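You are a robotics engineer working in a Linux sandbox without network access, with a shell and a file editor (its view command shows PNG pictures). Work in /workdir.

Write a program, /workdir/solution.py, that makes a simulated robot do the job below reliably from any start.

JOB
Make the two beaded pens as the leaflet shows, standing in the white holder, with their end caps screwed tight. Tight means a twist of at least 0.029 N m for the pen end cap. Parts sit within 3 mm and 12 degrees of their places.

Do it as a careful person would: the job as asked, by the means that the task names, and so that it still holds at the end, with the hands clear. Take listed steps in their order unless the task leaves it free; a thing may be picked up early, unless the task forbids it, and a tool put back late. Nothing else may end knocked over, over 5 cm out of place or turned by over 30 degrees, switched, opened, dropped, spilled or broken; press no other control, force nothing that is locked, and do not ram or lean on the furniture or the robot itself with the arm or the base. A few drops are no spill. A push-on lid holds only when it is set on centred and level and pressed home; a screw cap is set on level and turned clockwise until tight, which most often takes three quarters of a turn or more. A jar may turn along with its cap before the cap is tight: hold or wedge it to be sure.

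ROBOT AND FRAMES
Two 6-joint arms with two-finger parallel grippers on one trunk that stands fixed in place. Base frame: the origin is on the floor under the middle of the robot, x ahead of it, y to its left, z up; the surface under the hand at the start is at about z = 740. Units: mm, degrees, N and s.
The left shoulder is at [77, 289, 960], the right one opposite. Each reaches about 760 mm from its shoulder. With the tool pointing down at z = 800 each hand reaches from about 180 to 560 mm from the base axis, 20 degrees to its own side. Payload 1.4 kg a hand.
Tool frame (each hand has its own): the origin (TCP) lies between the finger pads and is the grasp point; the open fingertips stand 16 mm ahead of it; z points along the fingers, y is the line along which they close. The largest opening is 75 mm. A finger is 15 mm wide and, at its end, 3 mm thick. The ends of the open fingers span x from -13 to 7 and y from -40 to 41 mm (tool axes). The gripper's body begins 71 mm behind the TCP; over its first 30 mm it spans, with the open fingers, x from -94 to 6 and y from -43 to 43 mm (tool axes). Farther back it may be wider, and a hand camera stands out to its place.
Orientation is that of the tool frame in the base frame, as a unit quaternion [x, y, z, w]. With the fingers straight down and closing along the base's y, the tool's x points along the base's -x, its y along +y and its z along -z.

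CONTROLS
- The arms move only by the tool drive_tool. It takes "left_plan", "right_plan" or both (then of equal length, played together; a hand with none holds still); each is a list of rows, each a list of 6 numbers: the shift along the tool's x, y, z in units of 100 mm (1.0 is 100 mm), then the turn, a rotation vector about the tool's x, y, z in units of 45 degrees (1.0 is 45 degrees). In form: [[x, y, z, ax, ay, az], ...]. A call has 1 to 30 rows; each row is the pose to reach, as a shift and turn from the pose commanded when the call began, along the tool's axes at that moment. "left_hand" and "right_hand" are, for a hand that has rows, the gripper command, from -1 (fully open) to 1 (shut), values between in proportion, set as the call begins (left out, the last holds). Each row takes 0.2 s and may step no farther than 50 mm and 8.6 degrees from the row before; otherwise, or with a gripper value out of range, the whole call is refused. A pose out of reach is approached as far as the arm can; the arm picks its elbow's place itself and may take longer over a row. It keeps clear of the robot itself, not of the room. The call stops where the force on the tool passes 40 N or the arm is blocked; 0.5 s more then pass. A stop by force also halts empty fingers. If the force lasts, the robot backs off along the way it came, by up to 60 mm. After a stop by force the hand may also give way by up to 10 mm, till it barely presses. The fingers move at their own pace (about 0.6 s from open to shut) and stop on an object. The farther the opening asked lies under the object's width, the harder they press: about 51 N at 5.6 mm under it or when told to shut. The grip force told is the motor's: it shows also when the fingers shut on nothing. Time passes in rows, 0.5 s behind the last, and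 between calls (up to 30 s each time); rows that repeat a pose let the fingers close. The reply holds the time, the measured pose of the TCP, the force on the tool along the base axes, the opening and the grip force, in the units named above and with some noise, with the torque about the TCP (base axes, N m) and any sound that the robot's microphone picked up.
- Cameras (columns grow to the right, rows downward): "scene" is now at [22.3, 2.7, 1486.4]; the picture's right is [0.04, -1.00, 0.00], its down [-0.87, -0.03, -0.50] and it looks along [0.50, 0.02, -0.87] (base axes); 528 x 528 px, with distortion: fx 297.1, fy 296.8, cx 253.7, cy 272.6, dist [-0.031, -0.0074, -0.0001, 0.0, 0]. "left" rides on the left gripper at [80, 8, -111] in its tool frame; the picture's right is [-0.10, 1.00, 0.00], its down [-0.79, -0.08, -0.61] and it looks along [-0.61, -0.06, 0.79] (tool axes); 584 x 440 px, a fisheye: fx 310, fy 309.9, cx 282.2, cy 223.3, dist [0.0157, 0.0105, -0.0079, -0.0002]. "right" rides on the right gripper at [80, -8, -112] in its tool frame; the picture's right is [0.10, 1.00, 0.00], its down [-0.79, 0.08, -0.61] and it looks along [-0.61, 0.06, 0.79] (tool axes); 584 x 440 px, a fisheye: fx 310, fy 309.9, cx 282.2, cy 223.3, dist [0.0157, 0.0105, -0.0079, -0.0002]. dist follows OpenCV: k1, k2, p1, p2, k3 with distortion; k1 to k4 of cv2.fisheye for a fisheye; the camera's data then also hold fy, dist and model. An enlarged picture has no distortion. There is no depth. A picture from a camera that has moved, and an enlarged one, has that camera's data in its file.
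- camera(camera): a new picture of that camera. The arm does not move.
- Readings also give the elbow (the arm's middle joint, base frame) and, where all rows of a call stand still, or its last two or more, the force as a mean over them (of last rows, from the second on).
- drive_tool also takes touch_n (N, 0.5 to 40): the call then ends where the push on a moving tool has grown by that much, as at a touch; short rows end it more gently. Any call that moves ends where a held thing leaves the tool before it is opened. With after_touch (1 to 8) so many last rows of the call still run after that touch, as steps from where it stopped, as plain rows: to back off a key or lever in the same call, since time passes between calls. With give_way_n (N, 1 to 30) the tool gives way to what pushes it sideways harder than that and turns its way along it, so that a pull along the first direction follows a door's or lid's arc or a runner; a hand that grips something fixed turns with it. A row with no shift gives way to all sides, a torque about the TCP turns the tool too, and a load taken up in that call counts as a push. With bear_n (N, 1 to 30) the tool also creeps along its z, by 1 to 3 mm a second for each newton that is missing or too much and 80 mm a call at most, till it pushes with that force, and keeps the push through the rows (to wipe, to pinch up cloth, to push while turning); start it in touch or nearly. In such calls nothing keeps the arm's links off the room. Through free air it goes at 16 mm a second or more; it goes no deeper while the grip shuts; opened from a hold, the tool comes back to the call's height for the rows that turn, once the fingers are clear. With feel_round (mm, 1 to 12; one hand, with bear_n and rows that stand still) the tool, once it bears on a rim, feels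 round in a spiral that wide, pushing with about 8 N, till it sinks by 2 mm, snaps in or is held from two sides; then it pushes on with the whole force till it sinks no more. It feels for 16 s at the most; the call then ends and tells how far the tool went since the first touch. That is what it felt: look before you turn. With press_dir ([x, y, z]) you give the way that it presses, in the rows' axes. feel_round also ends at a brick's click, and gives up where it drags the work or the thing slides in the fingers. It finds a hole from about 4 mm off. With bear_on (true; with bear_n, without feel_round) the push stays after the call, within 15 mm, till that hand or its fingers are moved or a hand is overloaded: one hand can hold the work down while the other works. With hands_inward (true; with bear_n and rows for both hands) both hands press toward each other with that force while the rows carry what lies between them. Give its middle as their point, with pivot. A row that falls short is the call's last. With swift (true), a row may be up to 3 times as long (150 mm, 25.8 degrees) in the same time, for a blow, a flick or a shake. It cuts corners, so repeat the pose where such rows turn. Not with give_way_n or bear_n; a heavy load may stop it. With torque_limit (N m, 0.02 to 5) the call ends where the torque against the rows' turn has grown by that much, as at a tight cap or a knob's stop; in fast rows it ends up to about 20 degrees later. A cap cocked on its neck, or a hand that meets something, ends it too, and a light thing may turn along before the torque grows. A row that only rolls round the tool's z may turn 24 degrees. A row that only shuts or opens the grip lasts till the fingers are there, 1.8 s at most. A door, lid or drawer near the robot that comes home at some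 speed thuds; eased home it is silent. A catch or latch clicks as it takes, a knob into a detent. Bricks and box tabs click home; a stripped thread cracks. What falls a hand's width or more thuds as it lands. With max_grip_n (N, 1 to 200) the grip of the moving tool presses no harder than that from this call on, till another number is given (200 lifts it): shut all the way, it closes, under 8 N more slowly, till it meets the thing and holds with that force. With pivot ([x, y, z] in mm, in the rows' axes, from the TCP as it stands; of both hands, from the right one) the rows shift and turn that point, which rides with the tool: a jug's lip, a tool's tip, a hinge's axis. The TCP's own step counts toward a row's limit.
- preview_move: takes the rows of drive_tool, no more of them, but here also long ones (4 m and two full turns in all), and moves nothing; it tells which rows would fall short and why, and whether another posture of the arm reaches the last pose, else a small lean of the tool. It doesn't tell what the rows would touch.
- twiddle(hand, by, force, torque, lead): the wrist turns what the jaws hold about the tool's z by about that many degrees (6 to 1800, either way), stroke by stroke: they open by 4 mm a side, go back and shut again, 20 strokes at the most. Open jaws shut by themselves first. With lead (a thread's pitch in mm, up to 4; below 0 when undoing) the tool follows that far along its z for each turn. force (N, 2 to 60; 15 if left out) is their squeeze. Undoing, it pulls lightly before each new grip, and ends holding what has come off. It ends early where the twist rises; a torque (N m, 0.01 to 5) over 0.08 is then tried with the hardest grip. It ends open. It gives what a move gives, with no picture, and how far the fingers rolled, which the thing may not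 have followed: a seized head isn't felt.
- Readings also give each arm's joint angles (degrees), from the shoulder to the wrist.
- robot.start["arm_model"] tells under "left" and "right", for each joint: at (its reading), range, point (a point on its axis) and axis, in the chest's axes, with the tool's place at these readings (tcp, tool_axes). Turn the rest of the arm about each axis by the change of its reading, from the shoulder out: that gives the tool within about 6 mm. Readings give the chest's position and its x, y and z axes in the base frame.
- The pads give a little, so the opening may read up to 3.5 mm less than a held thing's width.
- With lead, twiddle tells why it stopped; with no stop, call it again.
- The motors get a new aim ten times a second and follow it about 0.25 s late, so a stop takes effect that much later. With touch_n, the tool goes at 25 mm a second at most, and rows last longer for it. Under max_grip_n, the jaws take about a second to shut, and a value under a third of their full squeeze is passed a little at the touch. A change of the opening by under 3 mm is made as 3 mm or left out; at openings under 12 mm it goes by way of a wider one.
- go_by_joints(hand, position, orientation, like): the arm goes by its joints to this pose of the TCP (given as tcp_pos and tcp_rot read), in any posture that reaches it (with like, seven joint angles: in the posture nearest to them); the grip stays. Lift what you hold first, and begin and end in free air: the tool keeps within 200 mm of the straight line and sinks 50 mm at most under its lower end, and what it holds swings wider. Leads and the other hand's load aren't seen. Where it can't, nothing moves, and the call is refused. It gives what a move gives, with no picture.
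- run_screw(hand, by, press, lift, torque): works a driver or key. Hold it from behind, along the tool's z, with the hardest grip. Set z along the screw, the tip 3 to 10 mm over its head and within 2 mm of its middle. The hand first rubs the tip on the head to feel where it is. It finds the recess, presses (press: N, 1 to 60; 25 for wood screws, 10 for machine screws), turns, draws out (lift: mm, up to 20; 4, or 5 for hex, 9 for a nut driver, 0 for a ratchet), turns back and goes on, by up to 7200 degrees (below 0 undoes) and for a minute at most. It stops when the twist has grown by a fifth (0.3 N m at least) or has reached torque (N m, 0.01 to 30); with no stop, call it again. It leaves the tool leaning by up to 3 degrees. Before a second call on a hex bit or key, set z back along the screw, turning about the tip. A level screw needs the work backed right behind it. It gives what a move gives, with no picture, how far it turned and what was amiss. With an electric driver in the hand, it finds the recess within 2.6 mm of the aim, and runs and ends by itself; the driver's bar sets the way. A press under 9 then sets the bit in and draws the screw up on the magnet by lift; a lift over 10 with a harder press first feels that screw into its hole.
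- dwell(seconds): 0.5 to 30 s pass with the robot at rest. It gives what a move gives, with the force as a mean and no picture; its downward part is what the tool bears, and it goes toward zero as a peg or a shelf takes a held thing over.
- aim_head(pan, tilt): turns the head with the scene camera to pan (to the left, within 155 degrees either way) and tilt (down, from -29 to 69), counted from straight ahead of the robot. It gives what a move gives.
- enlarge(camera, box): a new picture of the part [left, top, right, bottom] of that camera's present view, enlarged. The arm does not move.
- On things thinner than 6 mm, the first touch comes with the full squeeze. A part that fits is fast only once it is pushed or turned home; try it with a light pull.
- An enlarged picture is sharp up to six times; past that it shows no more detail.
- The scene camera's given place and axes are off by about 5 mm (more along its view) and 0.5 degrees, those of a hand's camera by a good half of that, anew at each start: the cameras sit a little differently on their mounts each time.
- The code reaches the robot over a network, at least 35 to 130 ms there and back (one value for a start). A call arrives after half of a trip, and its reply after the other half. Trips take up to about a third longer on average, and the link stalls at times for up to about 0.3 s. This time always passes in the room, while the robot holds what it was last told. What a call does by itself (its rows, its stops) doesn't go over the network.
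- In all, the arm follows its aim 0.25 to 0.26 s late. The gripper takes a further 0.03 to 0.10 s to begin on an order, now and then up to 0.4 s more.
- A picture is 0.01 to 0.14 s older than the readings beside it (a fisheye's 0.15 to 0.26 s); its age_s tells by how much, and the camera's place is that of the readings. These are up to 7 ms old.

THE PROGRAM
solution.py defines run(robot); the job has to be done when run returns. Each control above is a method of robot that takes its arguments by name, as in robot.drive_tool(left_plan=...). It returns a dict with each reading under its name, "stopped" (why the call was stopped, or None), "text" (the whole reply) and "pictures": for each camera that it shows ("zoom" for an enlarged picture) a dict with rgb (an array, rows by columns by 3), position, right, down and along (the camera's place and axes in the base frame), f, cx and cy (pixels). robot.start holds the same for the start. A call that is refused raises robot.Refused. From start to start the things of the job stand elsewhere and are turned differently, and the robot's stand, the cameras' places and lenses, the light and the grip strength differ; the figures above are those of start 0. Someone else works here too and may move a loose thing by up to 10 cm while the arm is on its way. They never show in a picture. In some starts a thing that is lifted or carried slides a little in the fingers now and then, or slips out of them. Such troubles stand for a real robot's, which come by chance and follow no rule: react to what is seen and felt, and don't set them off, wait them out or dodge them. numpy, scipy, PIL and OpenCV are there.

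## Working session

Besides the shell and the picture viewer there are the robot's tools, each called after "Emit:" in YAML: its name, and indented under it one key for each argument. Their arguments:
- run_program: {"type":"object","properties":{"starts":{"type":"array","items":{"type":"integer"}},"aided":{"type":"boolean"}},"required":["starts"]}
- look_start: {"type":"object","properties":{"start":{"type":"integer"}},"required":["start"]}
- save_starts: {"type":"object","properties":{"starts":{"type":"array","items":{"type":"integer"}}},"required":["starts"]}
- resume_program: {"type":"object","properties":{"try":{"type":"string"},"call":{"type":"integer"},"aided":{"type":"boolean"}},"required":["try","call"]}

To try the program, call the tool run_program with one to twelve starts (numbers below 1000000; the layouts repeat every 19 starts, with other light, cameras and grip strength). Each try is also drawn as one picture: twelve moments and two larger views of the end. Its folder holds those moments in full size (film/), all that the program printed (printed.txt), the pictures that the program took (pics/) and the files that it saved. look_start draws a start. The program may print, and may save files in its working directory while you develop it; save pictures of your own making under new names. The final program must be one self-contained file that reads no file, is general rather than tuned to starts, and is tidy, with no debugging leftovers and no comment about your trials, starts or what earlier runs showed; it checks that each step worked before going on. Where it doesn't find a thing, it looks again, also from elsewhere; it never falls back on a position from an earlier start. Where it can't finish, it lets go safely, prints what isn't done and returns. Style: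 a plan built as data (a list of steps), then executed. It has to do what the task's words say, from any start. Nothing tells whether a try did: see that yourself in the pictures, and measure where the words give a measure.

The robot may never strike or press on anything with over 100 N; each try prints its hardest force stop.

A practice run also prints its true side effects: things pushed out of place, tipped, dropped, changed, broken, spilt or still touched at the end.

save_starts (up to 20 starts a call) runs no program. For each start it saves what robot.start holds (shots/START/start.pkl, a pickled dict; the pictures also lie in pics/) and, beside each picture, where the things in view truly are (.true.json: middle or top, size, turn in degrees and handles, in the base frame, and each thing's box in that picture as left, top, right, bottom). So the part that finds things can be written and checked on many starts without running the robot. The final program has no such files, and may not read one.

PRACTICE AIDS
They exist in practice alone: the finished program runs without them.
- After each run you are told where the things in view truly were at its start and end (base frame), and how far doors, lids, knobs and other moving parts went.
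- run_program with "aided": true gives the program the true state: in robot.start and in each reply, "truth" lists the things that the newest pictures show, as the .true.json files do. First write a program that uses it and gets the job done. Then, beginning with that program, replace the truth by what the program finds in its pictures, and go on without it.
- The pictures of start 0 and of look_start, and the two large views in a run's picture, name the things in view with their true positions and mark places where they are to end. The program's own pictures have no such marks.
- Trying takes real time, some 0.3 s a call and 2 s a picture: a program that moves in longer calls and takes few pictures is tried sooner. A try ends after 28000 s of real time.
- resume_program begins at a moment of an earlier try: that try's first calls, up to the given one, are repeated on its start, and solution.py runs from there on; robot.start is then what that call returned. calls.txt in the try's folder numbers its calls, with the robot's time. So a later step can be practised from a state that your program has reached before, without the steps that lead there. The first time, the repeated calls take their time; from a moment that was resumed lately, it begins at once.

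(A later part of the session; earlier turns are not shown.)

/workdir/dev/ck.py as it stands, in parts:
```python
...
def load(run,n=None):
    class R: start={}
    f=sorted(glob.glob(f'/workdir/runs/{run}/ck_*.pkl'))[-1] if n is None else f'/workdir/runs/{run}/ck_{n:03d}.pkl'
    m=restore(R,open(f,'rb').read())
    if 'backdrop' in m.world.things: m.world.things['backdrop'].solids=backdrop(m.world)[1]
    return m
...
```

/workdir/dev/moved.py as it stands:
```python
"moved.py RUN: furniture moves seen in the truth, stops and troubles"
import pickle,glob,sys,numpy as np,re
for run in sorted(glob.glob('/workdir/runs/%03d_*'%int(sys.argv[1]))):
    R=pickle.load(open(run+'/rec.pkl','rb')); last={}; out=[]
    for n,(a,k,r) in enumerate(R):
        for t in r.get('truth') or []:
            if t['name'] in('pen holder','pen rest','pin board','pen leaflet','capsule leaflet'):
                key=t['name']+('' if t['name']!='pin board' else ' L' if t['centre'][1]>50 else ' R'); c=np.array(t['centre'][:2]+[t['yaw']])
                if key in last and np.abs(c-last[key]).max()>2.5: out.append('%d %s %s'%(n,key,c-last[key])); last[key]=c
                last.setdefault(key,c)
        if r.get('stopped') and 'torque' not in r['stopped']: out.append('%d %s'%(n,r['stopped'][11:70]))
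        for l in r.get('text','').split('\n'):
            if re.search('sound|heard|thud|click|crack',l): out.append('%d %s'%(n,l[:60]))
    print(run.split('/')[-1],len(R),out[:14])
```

View /workdir/runs/029_start109/film.png

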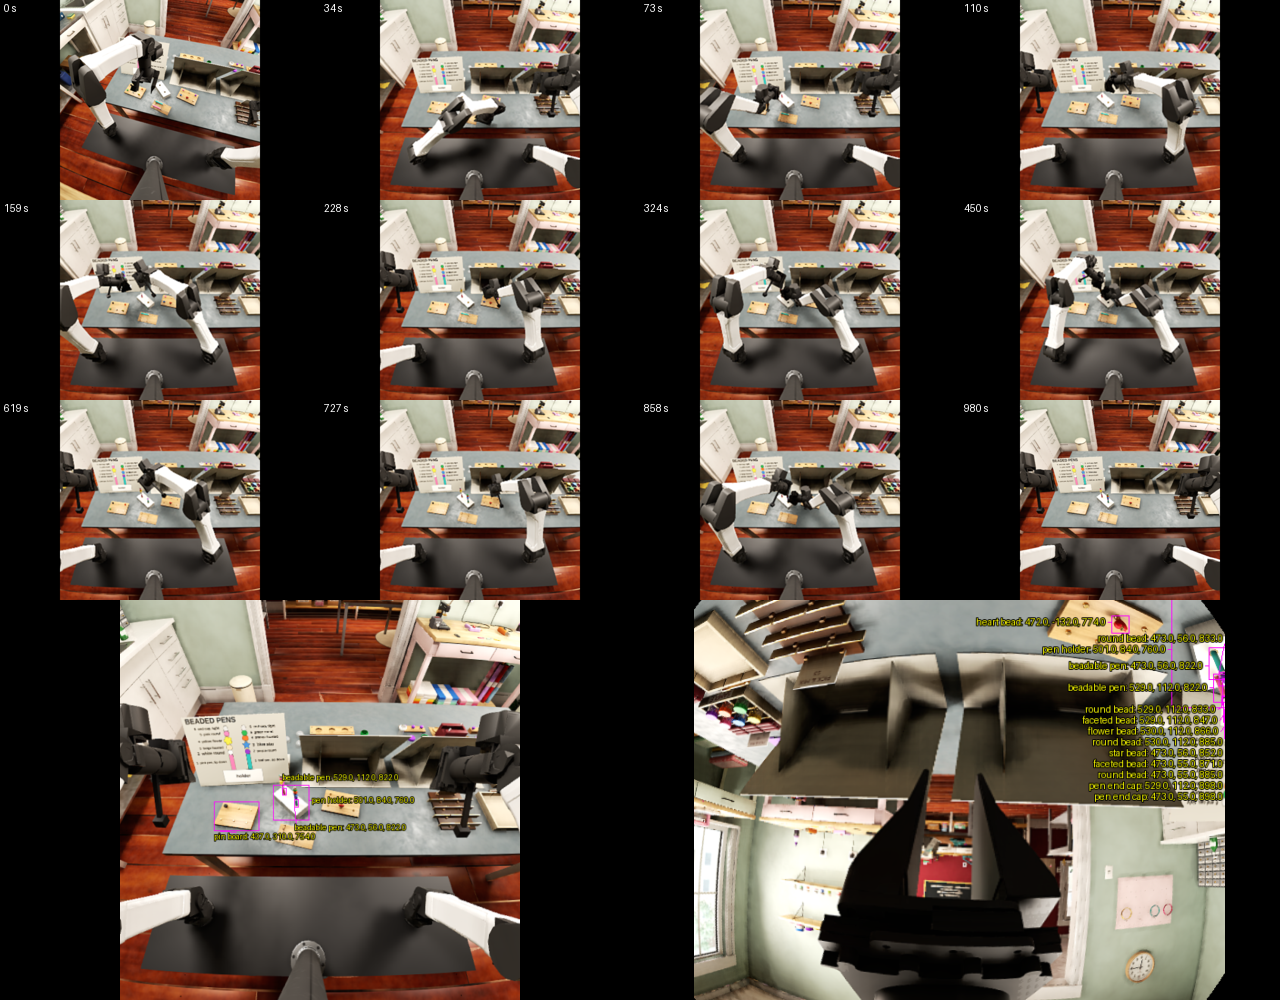

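```bash
cd /workdir; cat > dev/strokes.py <<'E'
"strokes.py RUN: the strokes of each tightening"
import pickle,glob,sys,numpy as np,re
from scipy.spatial.transform import Rotation as Ro
for run in sorted(glob.glob('/workdir/runs/%03d_*'%int(sys.argv[1])),key=lambda r:int(r.split('start')[1])):
    R=pickle.load(open(run+'/rec.pkl','rb')); seq=[]; last=-99
    for n,(a,k,r) in enumerate(R):
        if 'torque_limit' in k:
            h='left' if 'left_plan' in k else 'right'
            p=R[n-1][2]; 
            d=(Ro.from_quat(r[h+'_tcp_rot'])*Ro.from_quat(p[h+'_tcp_rot']).inv()).as_rotvec(degrees=True)[2]
            if n-last>40: seq.append([])
            last=n; seq[-1].append((-d,bool(r['stopped']),r[h+'_wrist_torque'][2]-p[h+'_wrist_torque'][2],n,r['stopped']))
    for s in seq:
        print(run.split('start')[1],s[0][3],'total %4.0f'%sum(x[0] for x in s),' '.join('%.0f%s'%(x[0],'*' if x[1] else '') for x in s),'| dT free %.2f last'%np.median([x[2] for x in s[:8]]),' '.join('%.2f'%x[2] for x in s[-3:]))
E
python3 dev/strokes.py 29; python3 dev/moved.py 29; grep -h "torque_limit" runs/029_start100/log.txt | tail -4 | cut -c1-400
```

```text
99 252 total 1144 79 79 79 79 79 79 79 79 79 79 79 79 79 79 17* 19* 3* | dT free 0.04 last 0.00 -0.02 -0.04
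99 620 total 1232 40 40 40 40 39 39 40 40 40 40 40 40 40 40 40 40 40 40 40 39 40 40 40 39 40 40 40 39 39 40 17* 11* 15* | dT free 0.06 last -0.02 -0.04 0.01
100 290 total 1173 80 80 80 79 80 80 80 80 80 80 80 80 80 80 29* 20* 6* | dT free -0.00 last -0.05 0.00 -0.04
100 601 total 1147 40 40 40 40 40 40 40 40 40 40 40 40 40 40 40 40 40 40 40 39 39 40 40 40 40 40 40 40 21* 6* 9* | dT free 0.02 last 0.02 -0.03 -0.03
101 251 total 1168 80 79 79 80 80 80 79 80 79 79 80 80 79 79 32* 11* 13* | dT free 0.04 last -0.05 -0.09 0.01
101 623 total 1141 29 29 29 30 29 29 29 29 29 29 29 29 30 29 29 29 29 29 30 29 29 30 29 29 29 29 29 29 29 29 30 29 30 29 29 29 29 29 23* 4* 3* | dT free 0.03 last -0.04 -0.07 -0.05
102 279 total 1162 80 80 80 80 80 80 80 80 80 79 80 80 80 79 19* 13* 15* | dT free 0.01 last 0.01 0.05 -0.03
102 644 total 1188 70 70 69 69 70 69 69 70 69 69 70 70 69 70 69 70 70 3* 2* 3* | dT free 0.04 last -0.07 -0.01 0.00
103 274 total 1162 80 80 80 80 80 80 80 80 80 80 80 80 79 80 17* 21* 7* | dT free 0.04 last -0.01 -0.06 -0.06
103 642 total 1190 70 70 70 70 70 70 70 70 70 70 70 70 70 70 70 70 63* 1* 2* | dT free 0.02 last -0.03 -0.01 0.03
104 238 total 1175 80 80 79 79 79 80 79 79 80 80 80 79 79 79 53* 5* 6* | dT free 0.04 last -0.02 0.04 0.00
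104 565 total 1171 69 69 69 69 69 69 70 69 69 70 69 69 69 70 69 69 58* 3* 2* | dT free 0.03 last -0.03 -0.02 0.00
105 393 total 1155 79 79 79 79 79 79 79 79 80 79 79 80 79 79 17* 15* 13* | dT free 0.04 last -0.01 -0.04 -0.06
105 782 total 1587 79 80 79 79 79 79 79 80 79 79 80 79 80 79 80 80 80 80 79 71* 3* 4* | dT free 0.03 last 0.02 -0.06 0.00
108 317 total 1176 69 69 69 69 69 69 69 69 69 69 69 69 69 70 69 69 35* 34* 3* | dT free 0.03 last -0.05 0.00 0.03
108 662 total 1100 40 39 40 39 40 40 39 40 39 39 40 39 40 40 39 39 39 40 40 39 39 39 40 39 39 39 39 15* 5* 15* | dT free 0.01 last -0.02 0.02 -0.01
109 248 total 1171 60 60 60 60 60 60 60 60 60 60 60 60 60 60 60 60 60 59 60 23* 7* 2* | dT free 0.04 last -0.04 -0.08 0.01
109 565 total 1206 70 70 70 70 70 70 70 70 70 70 70 70 70 70 70 70 67* 13* 2* | dT free 0.03 last 0.01 -0.05 0.00
110 225 total 1130 78 78 78 78 78 78 78 78 78 78 78 78 78 78 29* 6* 4* | dT free 0.01 last -0.06 0.03 -0.03
110 596 total 1128 78 78 78 78 78 78 78 78 78 78 78 78 78 77 15* 14* 8* | dT free 0.04 last -0.04 0.03 0.00
111 236 total 1184 80 80 80 80 80 80 80 80 80 80 80 80 80 80 28* 31* 4* | dT free 0.01 last -0.02 0.00 0.02
111 517 total 1206 81 81 81 81 81 80 81 81 81 81 80 81 80 80 51* 13* 14* | dT free 0.03 last -0.03 0.03 -0.04
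113 270 total 1157 59 59 59 59 59 59 59 59 59 59 59 59 59 59 59 59 59 59 59 27* 3* 3* | dT free 0.01 last -0.05 -0.02 -0.06
113 638 total 1164 79 79 80 80 80 80 79 80 80 80 79 79 79 79 20* 15* 16* | dT free 0.02 last -0.11 -0.05 -0.03
029_start100 778 []
029_start101 839 []
029_start102 752 []
029_start103 748 []
029_start104 667 []
029_start105 912 []
029_start108 840 []
029_start109 665 []
029_start110 687 []
029_start111 609 []
029_start113 727 []
029_start99 791 []
751 1042.2 play left 8 {'torque_limit': 0.08} at [527.5  21.5 910.9] err [-0.25  0.3   5.24] 0.4 F [-1.8, 0.6, 0.4] w 10.5 55.1  
756 1048.8 play left 8 {'torque_limit': 0.08} at [526.5  19.9 911. ] err [-1.58 -1.89  6.99] 19.3 F [1.9, 0.2, 0.3] w 10.9 54.8 stopped in row 4 (left hand): the torque grew by the amount asked; the commanded pose is now the measured one stopped in row 4 (left hand): the torque grew by the amount asked; the commanded pose is now the measured one
765 1058.2 play left 8 {'torque_limit': 0.08} at [526.5  20.1 910.5] err [-1.98 -1.99  7.45] 34.8 F [-1.8, -0.2, 1.3] w 10.2 55.0 stopped in row 3 (left hand): the torque grew by the amount asked; the commanded pose is now the measured one stopped in row 3 (left hand): the torque grew by the amount asked; the commanded pose is now the measured one
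770 1063.0 play left 8 {'torque_limit': 0.08} at [525.4  20.2 910. ] err [-2.93 -1.67  6.72] 31.5 F [3.4, -0.6, 2.7] w 10.2 54.8 stopped in row 3 (left hand): the torque grew by the amount asked; the commanded pose is now the measured one stopped in row 3 (left hand): the torque grew by the amount asked; the commanded pose is now the measured one
```

```bash
cd /workdir; for a in 100:60 103:580 105:536 105:790 108:177 109:117; do s=${a%:*}; l=${a#*:}; echo "=== $s"; sed -n "$((l-7)),$((l+6))p" runs/029_start$s/log.txt | cut -c1-330; done
```

```text
=== 100
 33   43.2 play left 2  at [345.5 -44.3 771.3] err [-2.83 -7.57 14.4 ] 1.3 F [-0.4, -2.0, 5.2] w 21.8 0.0  
 34   43.2    fit left pink pen OK 0.81 [-1.   -0.1   0.24  0.18 -0.05  0.01]
 35   44.3 play left 2  at [345.8 -44.  770.8] err [-0.49 -7.9  14.82] 1.6 F [-0.1, -2.0, 4.5] w 21.8 0.0  
 36   44.3    fit left pink pen OK 0.93 [-0.49  0.04  0.03  0.11 -0.09  0.  ]
 37   45.5 play left 2  at [345.8 -44.  770.6] err [ 1.84 -8.33 15.23] 1.9 F [0.0, -1.9, 6.1] w 21.8 0.0  
 38   45.5    fit left pink pen OK 0.94 [-0.26  0.06 -0.01  0.04 -0.03  0.01]
 39   46.6 play left 2  at [345.4 -44.1 770.6] err [ 3.84 -8.85 15.65] 2.3 F [0.5, -2.2, 4.6] w 21.8 0.1  
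 39   46.6 TROUBLE the left arm is held up
 39   46.6 == recover pink pen
 39   46.6 == disengage
 40   47.8 play left 2  at [345.5 -44.5 772.5] err [ 0.  -0.5  1.9] 0.6 F [2.3, -3.8, 0.7] w 21.8 0.1  
 41   48.5 play right 1  at [ 359.3 -336.5 1069.3] err [0.4 0.8 0.4] 0.2 F [-0.4, -0.1, -0.2] w 75.1 0.0  
 42   49.5 play left 1 {'max_grip_n': 200, 'left_hand': 0.31} at [345.2 -43.2 772.9] err [-0.2  0.8  2.2] 0.3 F [-0.3, 0.2, -0.2] w 25.8 0.0  
 43   50.9 play left 4  at [334.7 -45.  810.8] err [-2.26  2.91 -4.51] 0.8 F [1.3, -0.7, 0.0] w 25.8 0.1  
=== 103
367  517.0 play right 1 {'max_grip_n': 200, 'right_hand': 0.41} at [505.9 -96.5 937.5] err [-1.03  0.4  -2.66] 0.2 F [1.5, 0.4, 0.1] w 21.0 0.1  
369  527.4 play right 44  at [436.4 -35.2 816.7] err [1.52 0.5  5.76] 0.9 F [-0.3, 0.4, 0.8] w 21.0 0.0  
370  527.4    fit right right OK 0.54 [ 0.56 -0.15 -0.25 -0.02  0.01 -0.18]
370  527.4    fit right rest OK 0.70 [-0.6  -1.26  1.79  0.04  0.36  0.18]
371  527.4    fit right teal pen OK 0.83 [ 1.7   0.56  0.06 -0.45 -0.23 -0.16]
372  529.9 play right 7  at [441.6 -21.4 782.9] err [ 7.76  1.02 10.03] 2.2 F [-1.0, -0.6, 0.6] w 21.0 0.2  
373  531.6 play right 6  at [449.4 -14.5 779.9] err [23.73  8.4  19.28] 5.9 F [1.2, -1.0, 1.6] w 21.0 0.3  the right forearm leant on something, up to 8 N
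373  531.6 TROUBLE the right arm is held up
373  531.6 == recover teal pen
373  531.6 == disengage
374  532.4 play left 1  at [ 354.4  336.6 1071.6] err [-1.3 -0.9 -0.3] 0.9 F [-1.1, -0.4, -1.0] w 25.8 0.1  the right forearm leant on something, up to 6 N
375  533.9 play right 4  at [451.1 -15.4 781.9] err [ 1.8 -0.9  2. ] 0.4 F [1.6, 1.5, -0.4] w 21.0 0.0  the right forearm leant on something, up to 6 N
376  534.9 play right 1 {'max_grip_n': 200, 'right_hand': 0.31} at [450.2 -13.9 781.5] err [0.9 0.6 1.6] 0.4 F [0.1, -0.5, 0.1] w 25.8 0.1  
377  536.2 play right 4  at [447.5 -30.4 816.7] err [-1.14  0.57 -4.84] 0.4 F [2.3, 1.1, -0.9] w 25.8 0.2  
=== 105
316  361.2       plain 0.00 against 0.00
316  361.2    fit right left cap FAIL 0.00 [0. 0. 0. 0. 0. 0.]
316  361.2    fit left pink pen OK 0.55 [ 2.34 -3.23 -0.87  0.47  0.34  0.03]
316  361.2    fit left left cap OK 0.96 [ 0.1  -0.02 -0.12  0.02  0.33 -0.01]
316  361.2 WATCHED [4.86 3.89 4.99] lean 2.3
317  363.3 play left 5  at [532.4  91.2 914.9] err [8.23 7.2  8.25] 2.0 F [1.2, 1.0, 1.6] w 10.8 17.8  
318  364.9 play left 5  at [533.   88.1 913.4] err [13.7   5.46 15.88] 3.4 F [2.5, 0.7, 2.9] w 10.8 17.2  
318  364.9 TROUBLE the left arm is held up
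318  364.9 == recover left cap pink pen
318  364.9 == disengage
319  366.1 play left 3  at [534.6  90.9 914.6] err [1.9 3.  1.3] 0.5 F [3.2, -2.0, 1.6] w 10.8 17.3  
320  366.9 play right 1  at [501.3  18.7 955.3] err [ 0.3 -0.2  0.8] 0.1 F [0.3, -0.4, -0.9] w 32.0 0.0  
321  368.9 play left 7  at [532.5  89.5 949.7] err [ 0.8  2.8 -3.1] 0.5 F [2.5, -1.9, 0.4] w 10.8 16.8  
321  368.9 == find_furniture
=== 105
507  667.6 play right 3  at [544.7  17.3 907.6] err [-2.57  1.25 -2.04] 0.5 F [-1.0, -0.5, 0.2] w 1.0 51.6  
508  667.6    fit left holder OK 0.56 [ 0.1   0.    0.03  0.07 -0.07 -0.04]
508  667.6    fit left teal pen OK 0.88 [ 0.29  0.36  0.04  0.07 -0.09  0.06]
509  667.6    fit right teal pen OK 0.93 [ 0.15 -0.01  0.03 -0.06  0.15  0.01]
510  670.0 play right 5  at [547.4  17.4 902.6] err [-1.34  1.35  1.86] 0.3 F [-1.7, -1.0, 0.8] w 1.0 52.5  
511  671.6 play right 5  at [546.6  16.6 901.5] err [0.66 2.17 9.76] 0.8 F [-3.0, -2.4, 6.2] w 1.0 52.3  
512  673.2 play right 5  at [545.6  16.  901.2] err [ 2.75  3.17 18.56] 2.2 F [-3.7, -2.6, 4.8] w 1.2 51.9  
512  673.2 TROUBLE the right arm is held up
512  673.2 == recover teal pen
512  673.2 == disengage
513  674.0 play left 1  at [479.1  95.6 913. ] err [0.3 0.2 0.7] 0.2 F [0.1, 1.0, -1.1] w 24.2 0.0  
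514  675.0 play right 2  at [545.5  15.8 902.4] err [-0.1 -0.1  1.2] 0.3 F [-2.5, -2.1, 3.1] w 1.2 52.2  
515  677.1 play right 7  at [545.3  15.5 931.6] err [-0.6 -0.4 -9.6] 0.8 F [0.5, 0.1, 0.0] w 1.2 51.8  
515  677.1 == find_furniture
=== 108
105  125.9       plain 0.00 against 0.00
105  125.9    fit right white round FAIL 0.00 [0. 0. 0. 0. 0. 0.]
105  125.9    fit left pink pen OK 0.95 [-0.67 -0.37 -0.58 -0.42 -0.21  0.  ]
105  125.9    fit left white round OK 0.96 [ 0.12 -0.02 -0.07  0.02 -0.28  0.02]
105  125.9 WATCHED [ 0.27 -1.59  4.75] lean 1.6
106  128.1 play left 5  at [521.9  55.4 915.4] err [ 6.66 -5.19  9.99] 2.0 F [0.7, -0.2, 3.3] w 13.4 15.9  
107  129.7 play left 5  at [520.4  56.3 914.3] err [10.53 -7.83 18.36] 3.7 F [0.6, -1.0, 4.7] w 13.4 15.4  
107  129.7 TROUBLE the left arm is held up
107  129.7 == recover white round pink pen
107  129.7 == disengage
108  130.9 play left 3  at [520.7  54.8 914.4] err [ 0.3 -1.7  0.1] 0.4 F [2.7, -2.6, 0.0] w 13.4 15.8  
109  131.9 play right 1  at [469.6  -9.5 953.5] err [0.5 0.5 0.8] 0.2 F [0.6, 0.3, 1.8] w 74.9 0.0  
110  133.9 play left 7  at [522.1  56.5 949.6] err [ 1.5 -0.7 -4.2] 0.4 F [-0.8, 0.2, 0.1] w 13.4 15.6  
110  133.9 == find_furniture
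=== 109
 73   99.1    fit right pink pen OK 1.00 [-0.2   0.09 -0.09  0.04 -0.03 -0.  ]
 73   99.1    fit right white round OK 0.86 [ 0.72  0.34  1.21  0.05 -0.04  0.02]
 73   99.1    fit left pink pen OK 0.97 [ 0.02 -0.69  1.15  0.12 -0.07  0.02]
 73   99.1    fit left white round OK 0.98 [-0.29 -0.04  0.11  0.01  0.37 -0.01]
 73   99.1 WATCHED [0.37 0.23 7.06] lean 0.4
 74  101.2 play left 5  at [521.4 121.5 917.5] err [ 4.61 -0.94  8.11] 1.2 F [0.1, -0.6, 2.8] w 13.7 9.3  
 75  102.8 play left 5  at [523.1 120.6 916.6] err [10.79 -3.43 15.63] 3.1 F [0.2, 0.4, 3.3] w 13.7 8.7  
 75  102.8 TROUBLE the left arm is held up
 75  102.8 == recover white round pink pen
 75  102.8 == disengage
 76  103.9 play left 2  at [523.4 120.8 917.2] err [0.3 0.2 0.6] 0.2 F [0.8, -0.4, -0.8] w 13.7 9.2  
 77  104.7 play right 1  at [492.5  42.5 952.5] err [ 1.8 -1.2  1.1] 0.3 F [-3.2, -1.0, -0.9] w 75.0 0.0  
 78  106.7 play left 7  at [523.7 120.8 950. ] err [ 0.6  0.3 -5.8] 0.5 F [-0.6, 0.6, -0.3] w 13.7 9.2  
 78  106.7 == find_furniture
```

```bash
cd /workdir; cat > dev/notes.py <<'E'
"notes.py RUN...: unusual lines in replies"
import pickle,glob,sys,re
for a in sys.argv[1:]:
  for run in sorted(glob.glob('/workdir/runs/%03d_*'%int(a))):
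    try: R=pickle.load(open(run+'/rec.pkl','rb'))
    except Exception: continue
    for n,(a,k,r) in enumerate(R):
        for l in r.get('text','').split('\n'):
            if l and not any(l.startswith(x) for x in ('left_', 'right_', 'left j', 'right j', 'time_s', 'chest', 'head', 'truth')) and 'torque grew' not in l and a=='drive_tool': print(run.split('/')[-1],n,l[:200])
E
python3 dev/notes.py 26 29 | head -80; sed -n 565,600p runs/029_start103/log.txt | cut -c1-250
```

```text
026_start82 447 left hand out of reach, approached as far as the arm can: row 15 (row 15: the arm can't take that pose from this posture; short by 3.0 mm and 1.0 degrees)
026_start82 457 left hand out of reach, approached as far as the arm can: row 3 (row 3: the arm can't take that pose from this posture; short by 5.0 mm and 0.0 degrees)
026_start82 464 left hand out of reach, approached as far as the arm can: row 2 (row 2: the arm can't take that pose from this posture; short by 5.0 mm and 0.0 degrees)
026_start82 467 left hand out of reach, approached as far as the arm can: row 2 (row 2: the arm can't take that pose from this posture; short by 6.0 mm and 0.0 degrees)
026_start82 468 left hand out of reach, approached as far as the arm can: row 1 (row 1: the arm can't take that pose from this posture; short by 13.0 mm and 0.0 degrees)
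026_start82 471 left hand out of reach, approached as far as the arm can: row 2 (row 2: the arm can't take that pose from this posture; short by 7.0 mm and 0.0 degrees)
026_start82 474 left hand out of reach, approached as far as the arm can: row 2 (row 2: the arm can't take that pose from this posture; short by 7.0 mm and 0.0 degrees)
026_start82 475 left hand out of reach, approached as far as the arm can: row 1 (row 1: the arm can't take that pose from this posture; short by 18.0 mm and 0.0 degrees)
026_start82 478 left hand out of reach, approached as far as the arm can: row 2 (row 2: the arm can't take that pose from this posture; short by 6.0 mm and 0.0 degrees)
026_start82 481 left hand out of reach, approached as far as the arm can: row 2 (row 2: the arm can't take that pose from this posture; short by 7.0 mm and 0.0 degrees)
026_start82 482 left hand out of reach, approached as far as the arm can: row 1 (row 1: the arm can't take that pose from this posture; short by 17.0 mm and 0.0 degrees)
026_start82 485 left hand out of reach, approached as far as the arm can: row 2 (row 2: the arm can't take that pose from this posture; short by 7.0 mm and 0.0 degrees)
026_start82 486 left hand out of reach, approached as far as the arm can: row 1 (row 1: the arm can't take that pose from this posture; short by 14.0 mm and 0.0 degrees)
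026_start82 489 left hand out of reach, approached as far as the arm can: row 2 (row 2: the arm can't take that pose from this posture; short by 7.0 mm and 0.0 degrees)
026_start82 490 left hand out of reach, approached as far as the arm can: row 1 (row 1: the arm can't take that pose from this posture; short by 22.0 mm and 0.0 degrees)
029_start103 373 the right forearm leant on something, up to 8 N
029_start103 374 the right forearm leant on something, up to 6 N
029_start103 375 the right forearm leant on something, up to 6 N
364  509.4 play left 3  at [504.1 -30.5 815.6] err [  0.67  -1.73 -10.19] 1.4 F [0.3, 0.3, -0.9] w 25.8 0.0  
365  509.4    fit right pink pen OK 0.70 [ 0.24  0.08 -0.3  -0.7  -0.63 -0.2 ]
365  509.4    fit right left cap OK 0.87 [ 1.3   0.41 -1.3   0.04  0.28  0.37]
365  509.4 CHECKPOINT tighten left cap pink pen
365  509.4 == stand_pen teal pen
365  509.4 == take_pen teal pen
365  509.4 == park left
366  515.7 play left 22  at [ 355.7  337.4 1071.5] err [-1.21 -4.22  0.55] 1.0 F [-0.1, -0.7, 0.4] w 25.8 0.1  
367  517.0 play right 1 {'max_grip_n': 200, 'right_hand': 0.41} at [505.9 -96.5 937.5] err [-1.03  0.4  -2.66] 0.2 F [1.5, 0.4, 0.1] w 21.0 0.1  
369  527.4 play right 44  at [436.4 -35.2 816.7] err [1.52 0.5  5.76] 0.9 F [-0.3, 0.4, 0.8] w 21.0 0.0  
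370  527.4    fit right right OK 0.54 [ 0.56 -0.15 -0.25 -0.02  0.01 -0.18]
370  527.4    fit right rest OK 0.70 [-0.6  -1.26  1.79  0.04  0.36  0.18]
371  527.4    fit right teal pen OK 0.83 [ 1.7   0.56  0.06 -0.45 -0.23 -0.16]
372  529.9 play right 7  at [441.6 -21.4 782.9] err [ 7.76  1.02 10.03] 2.2 F [-1.0, -0.6, 0.6] w 21.0 0.2  
373  531.6 play right 6  at [449.4 -14.5 779.9] err [23.73  8.4  19.28] 5.9 F [1.2, -1.0, 1.6] w 21.0 0.3  the right forearm leant on something, up to 8 N
373  531.6 TROUBLE the right arm is held up
373  531.6 == recover teal pen
373  531.6 == disengage
374  532.4 play left 1  at [ 354.4  336.6 1071.6] err [-1.3 -0.9 -0.3] 0.9 F [-1.1, -0.4, -1.0] w 25.8 0.1  the right forearm leant on something, up to 6 N
375  533.9 play right 4  at [451.1 -15.4 781.9] err [ 1.8 -0.9  2. ] 0.4 F [1.6, 1.5, -0.4] w 21.0 0.0  the right forearm leant on something, up to 6 N
376  534.9 play right 1 {'max_grip_n': 200, 'right_hand': 0.31} at [450.2 -13.9 781.5] err [0.9 0.6 1.6] 0.4 F [0.1, -0.5, 0.1] w 25.8 0.1  
377  536.2 play right 4  at [447.5 -30.4 816.7] err [-1.14  0.57 -4.84] 0.4 F [2.3, 1.1, -0.9] w 25.8 0.2  
377  536.2 == find_furniture
377  536.2 == park left
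377  536.2 == park right
378  541.3 play right 22  at [ 357.1 -342.5 1065.7] err [ 0.2  -0.7  -4.25] 0.8 F [-0.6, 1.0, -1.2] w 25.8 0.1  
381  542.3 == find left board
382  542.3    fit scene left board OK 0.90 [-0.21  3.04  0.22 -0.11  0.05 -0.22]
382  542.3 == find right board
383  542.3    fit scene right board OK 0.91 [-1.    1.44 -0.33  0.08 -0.06  0.03]
383  542.3 == find rest
384  542.3    fit scene rest OK 0.63 [ 3.96 10.83 -0.47 -0.08  0.04  4.86]
384  542.3 == find holder
385  542.3    fit scene holder FAIL 0.48 [-0.48  0.13  0.3  -1.08  0.13 -2.05]
386  542.3    fit scene holder FAIL 0.50 [-1.44 -1.89  0.29 -1.07  0.13 -2.22]
387  542.3    fit scene holder FAIL 0.18 [ 2.42  6.36  0.04 -0.04  0.22 -6.28]
```

```bash
cd /workdir; cat src/p1_geometry.py | sed -n 60,138p; cat src/p2_models.py
```

```text
    return np.degrees(np.arctan2(v[1], v[0]))


def wrap(angle, period=360):
    return (angle + period / 2) % period - period / 2


def aligning(a, b):
    """The smallest rotation that takes direction a to direction b."""
    axis = np.cross(unit(a), unit(b))
    return turn(*unit(axis) * np.degrees(np.arctan2(np.linalg.norm(axis), unit(a) @ unit(b))))


def stance(yaw, tilt):
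    """A tool orientation: fingers down, then leaning by tilt toward the heading yaw."""
    return turn(z=yaw) @ turn(y=-tilt) @ np.diag([-1.0, 1.0, -1.0])


class Solid:
    """A convex body, with the paint by which it shows in a picture."""

    def __init__(self, points, paint=None):
        points = np.asarray(points, float)
        hull = ConvexHull(points)
        self.points = points[hull.vertices]
        self.planes = np.unique(hull.equations.round(5), axis=0)
        self.middle = (points.min(0) + points.max(0)) / 2
        self.radius = np.linalg.norm(points - self.middle, axis=1).max()
        self.paint = paint

    def placed(self, pose):
        """The same body in other axes."""
        other = copy.copy(self)
        other.points, other.middle = carry(pose, self.points), carry(pose, self.middle)
        other.planes = self.planes @ inverse(pose)
        return other

    def distance(self, points):
        """How far the points lie outside it, at least."""
        return (points @ self.planes[:, :3].T + self.planes[:, 3]).max(1)

    def rim(self, eye, step):
        """Points on the outline as seen from the eye, and the outward directions there."""
        ahead = -self.planes[np.argmax(self.planes @ np.r_[eye, 1]), :3]
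        side = unit(np.cross(ahead, [0.31, 0.57, 0.76]))
        rays = self.points - eye
        flat = rays @ np.c_[side, np.cross(ahead, side)] / (rays @ ahead)[:, None]
        ring = self.points[cv2.convexHull(np.float32(flat * 1000), returnPoints=False)[:, 0]]
        edges = np.roll(ring, -1, axis=0) - ring
        normals = unit(np.cross(ring - eye, edges))
        normals *= np.sign(((ring - self.points.mean(0)) * normals).sum(1))[:, None]
        ends = np.cumsum(np.linalg.norm(edges, axis=1))
        along = np.arange(step / 2, ends[-1], step)
        k = np.searchsorted(ends, along)
        return ring[k] + edges[k] - unit(edges[k]) * (ends[k] - along)[:, None], normals[k]

    def covers(self, eye, points, margin=0.0, behind=False):
        """Which points it hides from the eye; with behind, also those in front of it."""
        hit = np.zeros(len(points), bool)
        rays = points - eye
        near = np.linalg.norm(np.cross(unit(rays), self.middle - eye), axis=1) < self.radius + margin
        gap = self.planes @ np.r_[eye, 1] - margin
        rate = rays[near] @ self.planes[:, :3].T
        cut = -gap / np.where(rate == 0, 1e-12, rate)
        enter = np.where(rate < 0, cut, 0).max(1)
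        leave = np.where(rate >= 0, cut, 9.0 if behind else 1.0).min(1)
        hit[near] = enter < np.minimum(leave, 9.0 if behind else 1.0)
        return hit


def block(xs, ys, zs, paint=None):
    return Solid(list(itertools.product(xs, ys, zs)), paint)


def lathe(profile, paint=None, sides=24, spin=0.0, at=(0, 0)):
    """A body of revolution about z from (radius, height) pairs."""
    angles = np.radians(spin + np.arange(sides) * 360 / sides)
    return Solid([(at[0] + r * np.cos(a), at[1] + r * np.sin(a), z)
                  for r, z in profile for a in angles], paint)


# ---------------------------------------------------------------- what the things look like

TABLE = 740.0
PINS = [(x, y) for y in (-30, 30) for x in (-55, 0, 55)]
SEAT = 22.0         # a part's foot over the table, on its pin
HOLDER_TOP = 40.0
HOLES = (40.0, -40.0)
HOLE_FLOOR = 6.0
BARREL_TOP = 80.0   # along a pen, from its tip
ROD_TOP = 152.0
BARREL_WIDTH, ROD_WIDTH = 12.0, 2.1
CAP_SEAT = 147.0    # a cap's foot when it rests on the thread


def slab(x, y, height, paint):
    """A block of which only the top face is looked for."""
    return [block((-x, x), (-y, y), (height - 0.05, height), paint), block((-x, x), (-y, y), (0, height - 0.1))]


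def round_bead(paint):
    return [lathe([(np.sqrt(7.5 ** 2 - z * z), 7 + z) for z in 7 * np.sin(np.linspace(-1.4, 1.4, 13))], paint)]


def faceted_bead(paint, sides):
    return [lathe([(4.5, 0), (8.2, 4.1), (8.2, 9.9), (4.5, 14)], paint, sides, spin=90 + 180 / sides)]


def five_armed_bead(paint, arm, spin, height):
    """A flat, bevelled bead on a tube; arm holds the corners of one arm, pointing up from the middle."""
    corners = np.array([(x * k, y, z * k) for x, z in arm
                        for y, k in ((-4.8, 0.72), (-1.9, 1), (1.9, 1), (4.8, 0.72))])
    arms = [Solid(corners @ turn(y=spin + 72 * k).T + [0, 0, height], paint) for k in range(5)]
    return arms + [lathe([(3.45, 0), (3.45, 24)], "metal")]


STAR_ARM = [(0, -1), (3.6, 4.95), (0, 12.2), (-3.6, 4.95)]
PETAL = [(4.85 * np.cos(a), 7.15 + 4.85 * np.sin(a)) for a in np.arange(12) * np.pi / 6] + [(0, -1)]
CAP = [lathe([(5.6, 0), (6, 0.5), (6, 8), (5.2, 10.8), (3.2, 12.8), (0.5, 13.5)], "metal")]


@dataclass
class Part:
    solids: list
    height: float
    width: float        # between the pads
    hold: float         # the height at which it is held
    faces: int = 0      # flat faces round it, which the pads have to meet; one of them looks along its y
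    spin: float = 0.0   # its turn on the board

    def across(self, grasp):
        """Its width between the pads of a tool at this pose in its axes."""
        return 22.5 if self.faces == 2 and abs(grasp[0, 1]) > 0.7 else self.width


PARTS = {
    "white round": Part(round_bead("metal"), 14, 15, 7),
    "pink round": Part(round_bead("pink"), 14, 15, 7),
    "purple round": Part(round_bead("purple"), 14, 15, 7),
    "green round": Part(round_bead("green"), 14, 15, 7),
    "beige faceted": Part(faceted_bead("metal", 6), 14, 15.5, 7, 6),
    "orange faceted": Part(faceted_bead("orange", 8), 14, 15.5, 7, 8, 22.5),
    "blue star": Part(five_armed_bead("blue", STAR_ARM, 0, 11.3), 24, 8, 11, 2),
    "yellow flower": Part(five_armed_bead("yellow", PETAL, -90, 12), 24, 8, 11, 2),
    "left cap": Part(CAP, 13.5, 12, 6.5),
    "right cap": Part(CAP, 13.5, 12, 6.5),
    "spare heart": Part([block((-11, 11), (-4, 4), (0, 24))], 24, 8, 12),
    "spare cube": Part([block((-6, 6), (-6, 6), (0, 12))], 12, 12, 6),
}
BOARDS = {  # what stands on each pin
    "left board": ["green round", "left cap", "yellow flower", "spare cube", "white round", "orange faceted"],
    "right board": ["blue star", "spare heart", "beige faceted", "pink round", "right cap", "purple round"],
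}
FURNITURE = [*BOARDS, "rest", "holder"]
BOARD = slab(80, 55, 15, "wood") + [lathe([(4, 15), (4, SEAT)], at=pin, sides=8) for pin in PINS]
REST = slab(75, 40, 6, "wood") + [block((x - 3, x + 3), (-36, 36), (6, 18)) for x in (-55, 0)]
PENS_AT_REST = {name: frame((-73, y, 24), turn(y=90)) for name, y in (("pink pen", -22), ("teal pen", 22))}
HOLDER = slab(75, 35, HOLDER_TOP, "white") + [lathe([(9, HOLDER_TOP + 0.1), (9, HOLDER_TOP + 0.15)], "dark",
                                                    at=(x, 0)) for x in HOLES]


def pen(paint):
    return [lathe([(0.9, 0), (3.3, 4), (5.9, 12)], "metal"), lathe([(6, 12), (6, 76)], paint),
            lathe([(6, 76), (6, 79.4), (5.4, BARREL_TOP)], "metal"),
            lathe([(1.05, BARREL_TOP), (1.05, ROD_TOP - 7)], "metal", sides=12),
            lathe([(1.05, ROD_TOP - 7.5), (1.05, ROD_TOP - 1.1), (0.3, ROD_TOP)], "metal", sides=12)]


SHAPES = {**dict.fromkeys(BOARDS, BOARD), "rest": REST, "holder": HOLDER,
          **{name: pen(name.split()[0]) for name in PENS_AT_REST},
          **{name: part.solids for name, part in PARTS.items()}}
SEATS = {  # on what each pen and part is at first, and its pose there
    **{name: (board, frame((*pin, SEAT), turn(z=PARTS[name].spin)))
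       for board, names in BOARDS.items() for name, pin in zip(names, PINS)},
    **{name: ("rest", pose) for name, pose in PENS_AT_REST.items()},
}

GRASP = np.array([1.5, 0.0, 11.0])  # where a thing sits between the pads, in the tool's axes
FINGER = [(16, -4.8, 5.8, 1.9), (15, -5.6, 6.6, 2.3), (4, -16.2, 7.2, 3.8), (-12.3, -26, 8, 5.9),
          (-40, -54, 8, 17.3), (-57, -92, 8, 25), (-71, -94, 8, 30)]  # z, x from, x to, thickness


@functools.lru_cache(maxsize=64)
def fingers(opening, paint=None):
    """Both fingers and the gripper's body, in the tool's axes."""
    solids = [block((-94, 8), (-43, 43), (-101, -71))]
    for side in (-1, 1):
        rings = np.array([[(x, side * (opening / 2 + y), z) for x in (x0, x1) for y in (0, thick)]
                          for z, x0, x1, thick in FINGER])
        solids += [Solid(np.vstack(rings[:4]), paint), Solid(np.vstack([rings[3] + 0.5 * UP, rings[4]]), paint),
                   Solid(np.vstack([rings[4] + 0.5 * UP, *rings[5:]]))]
    return solids
```

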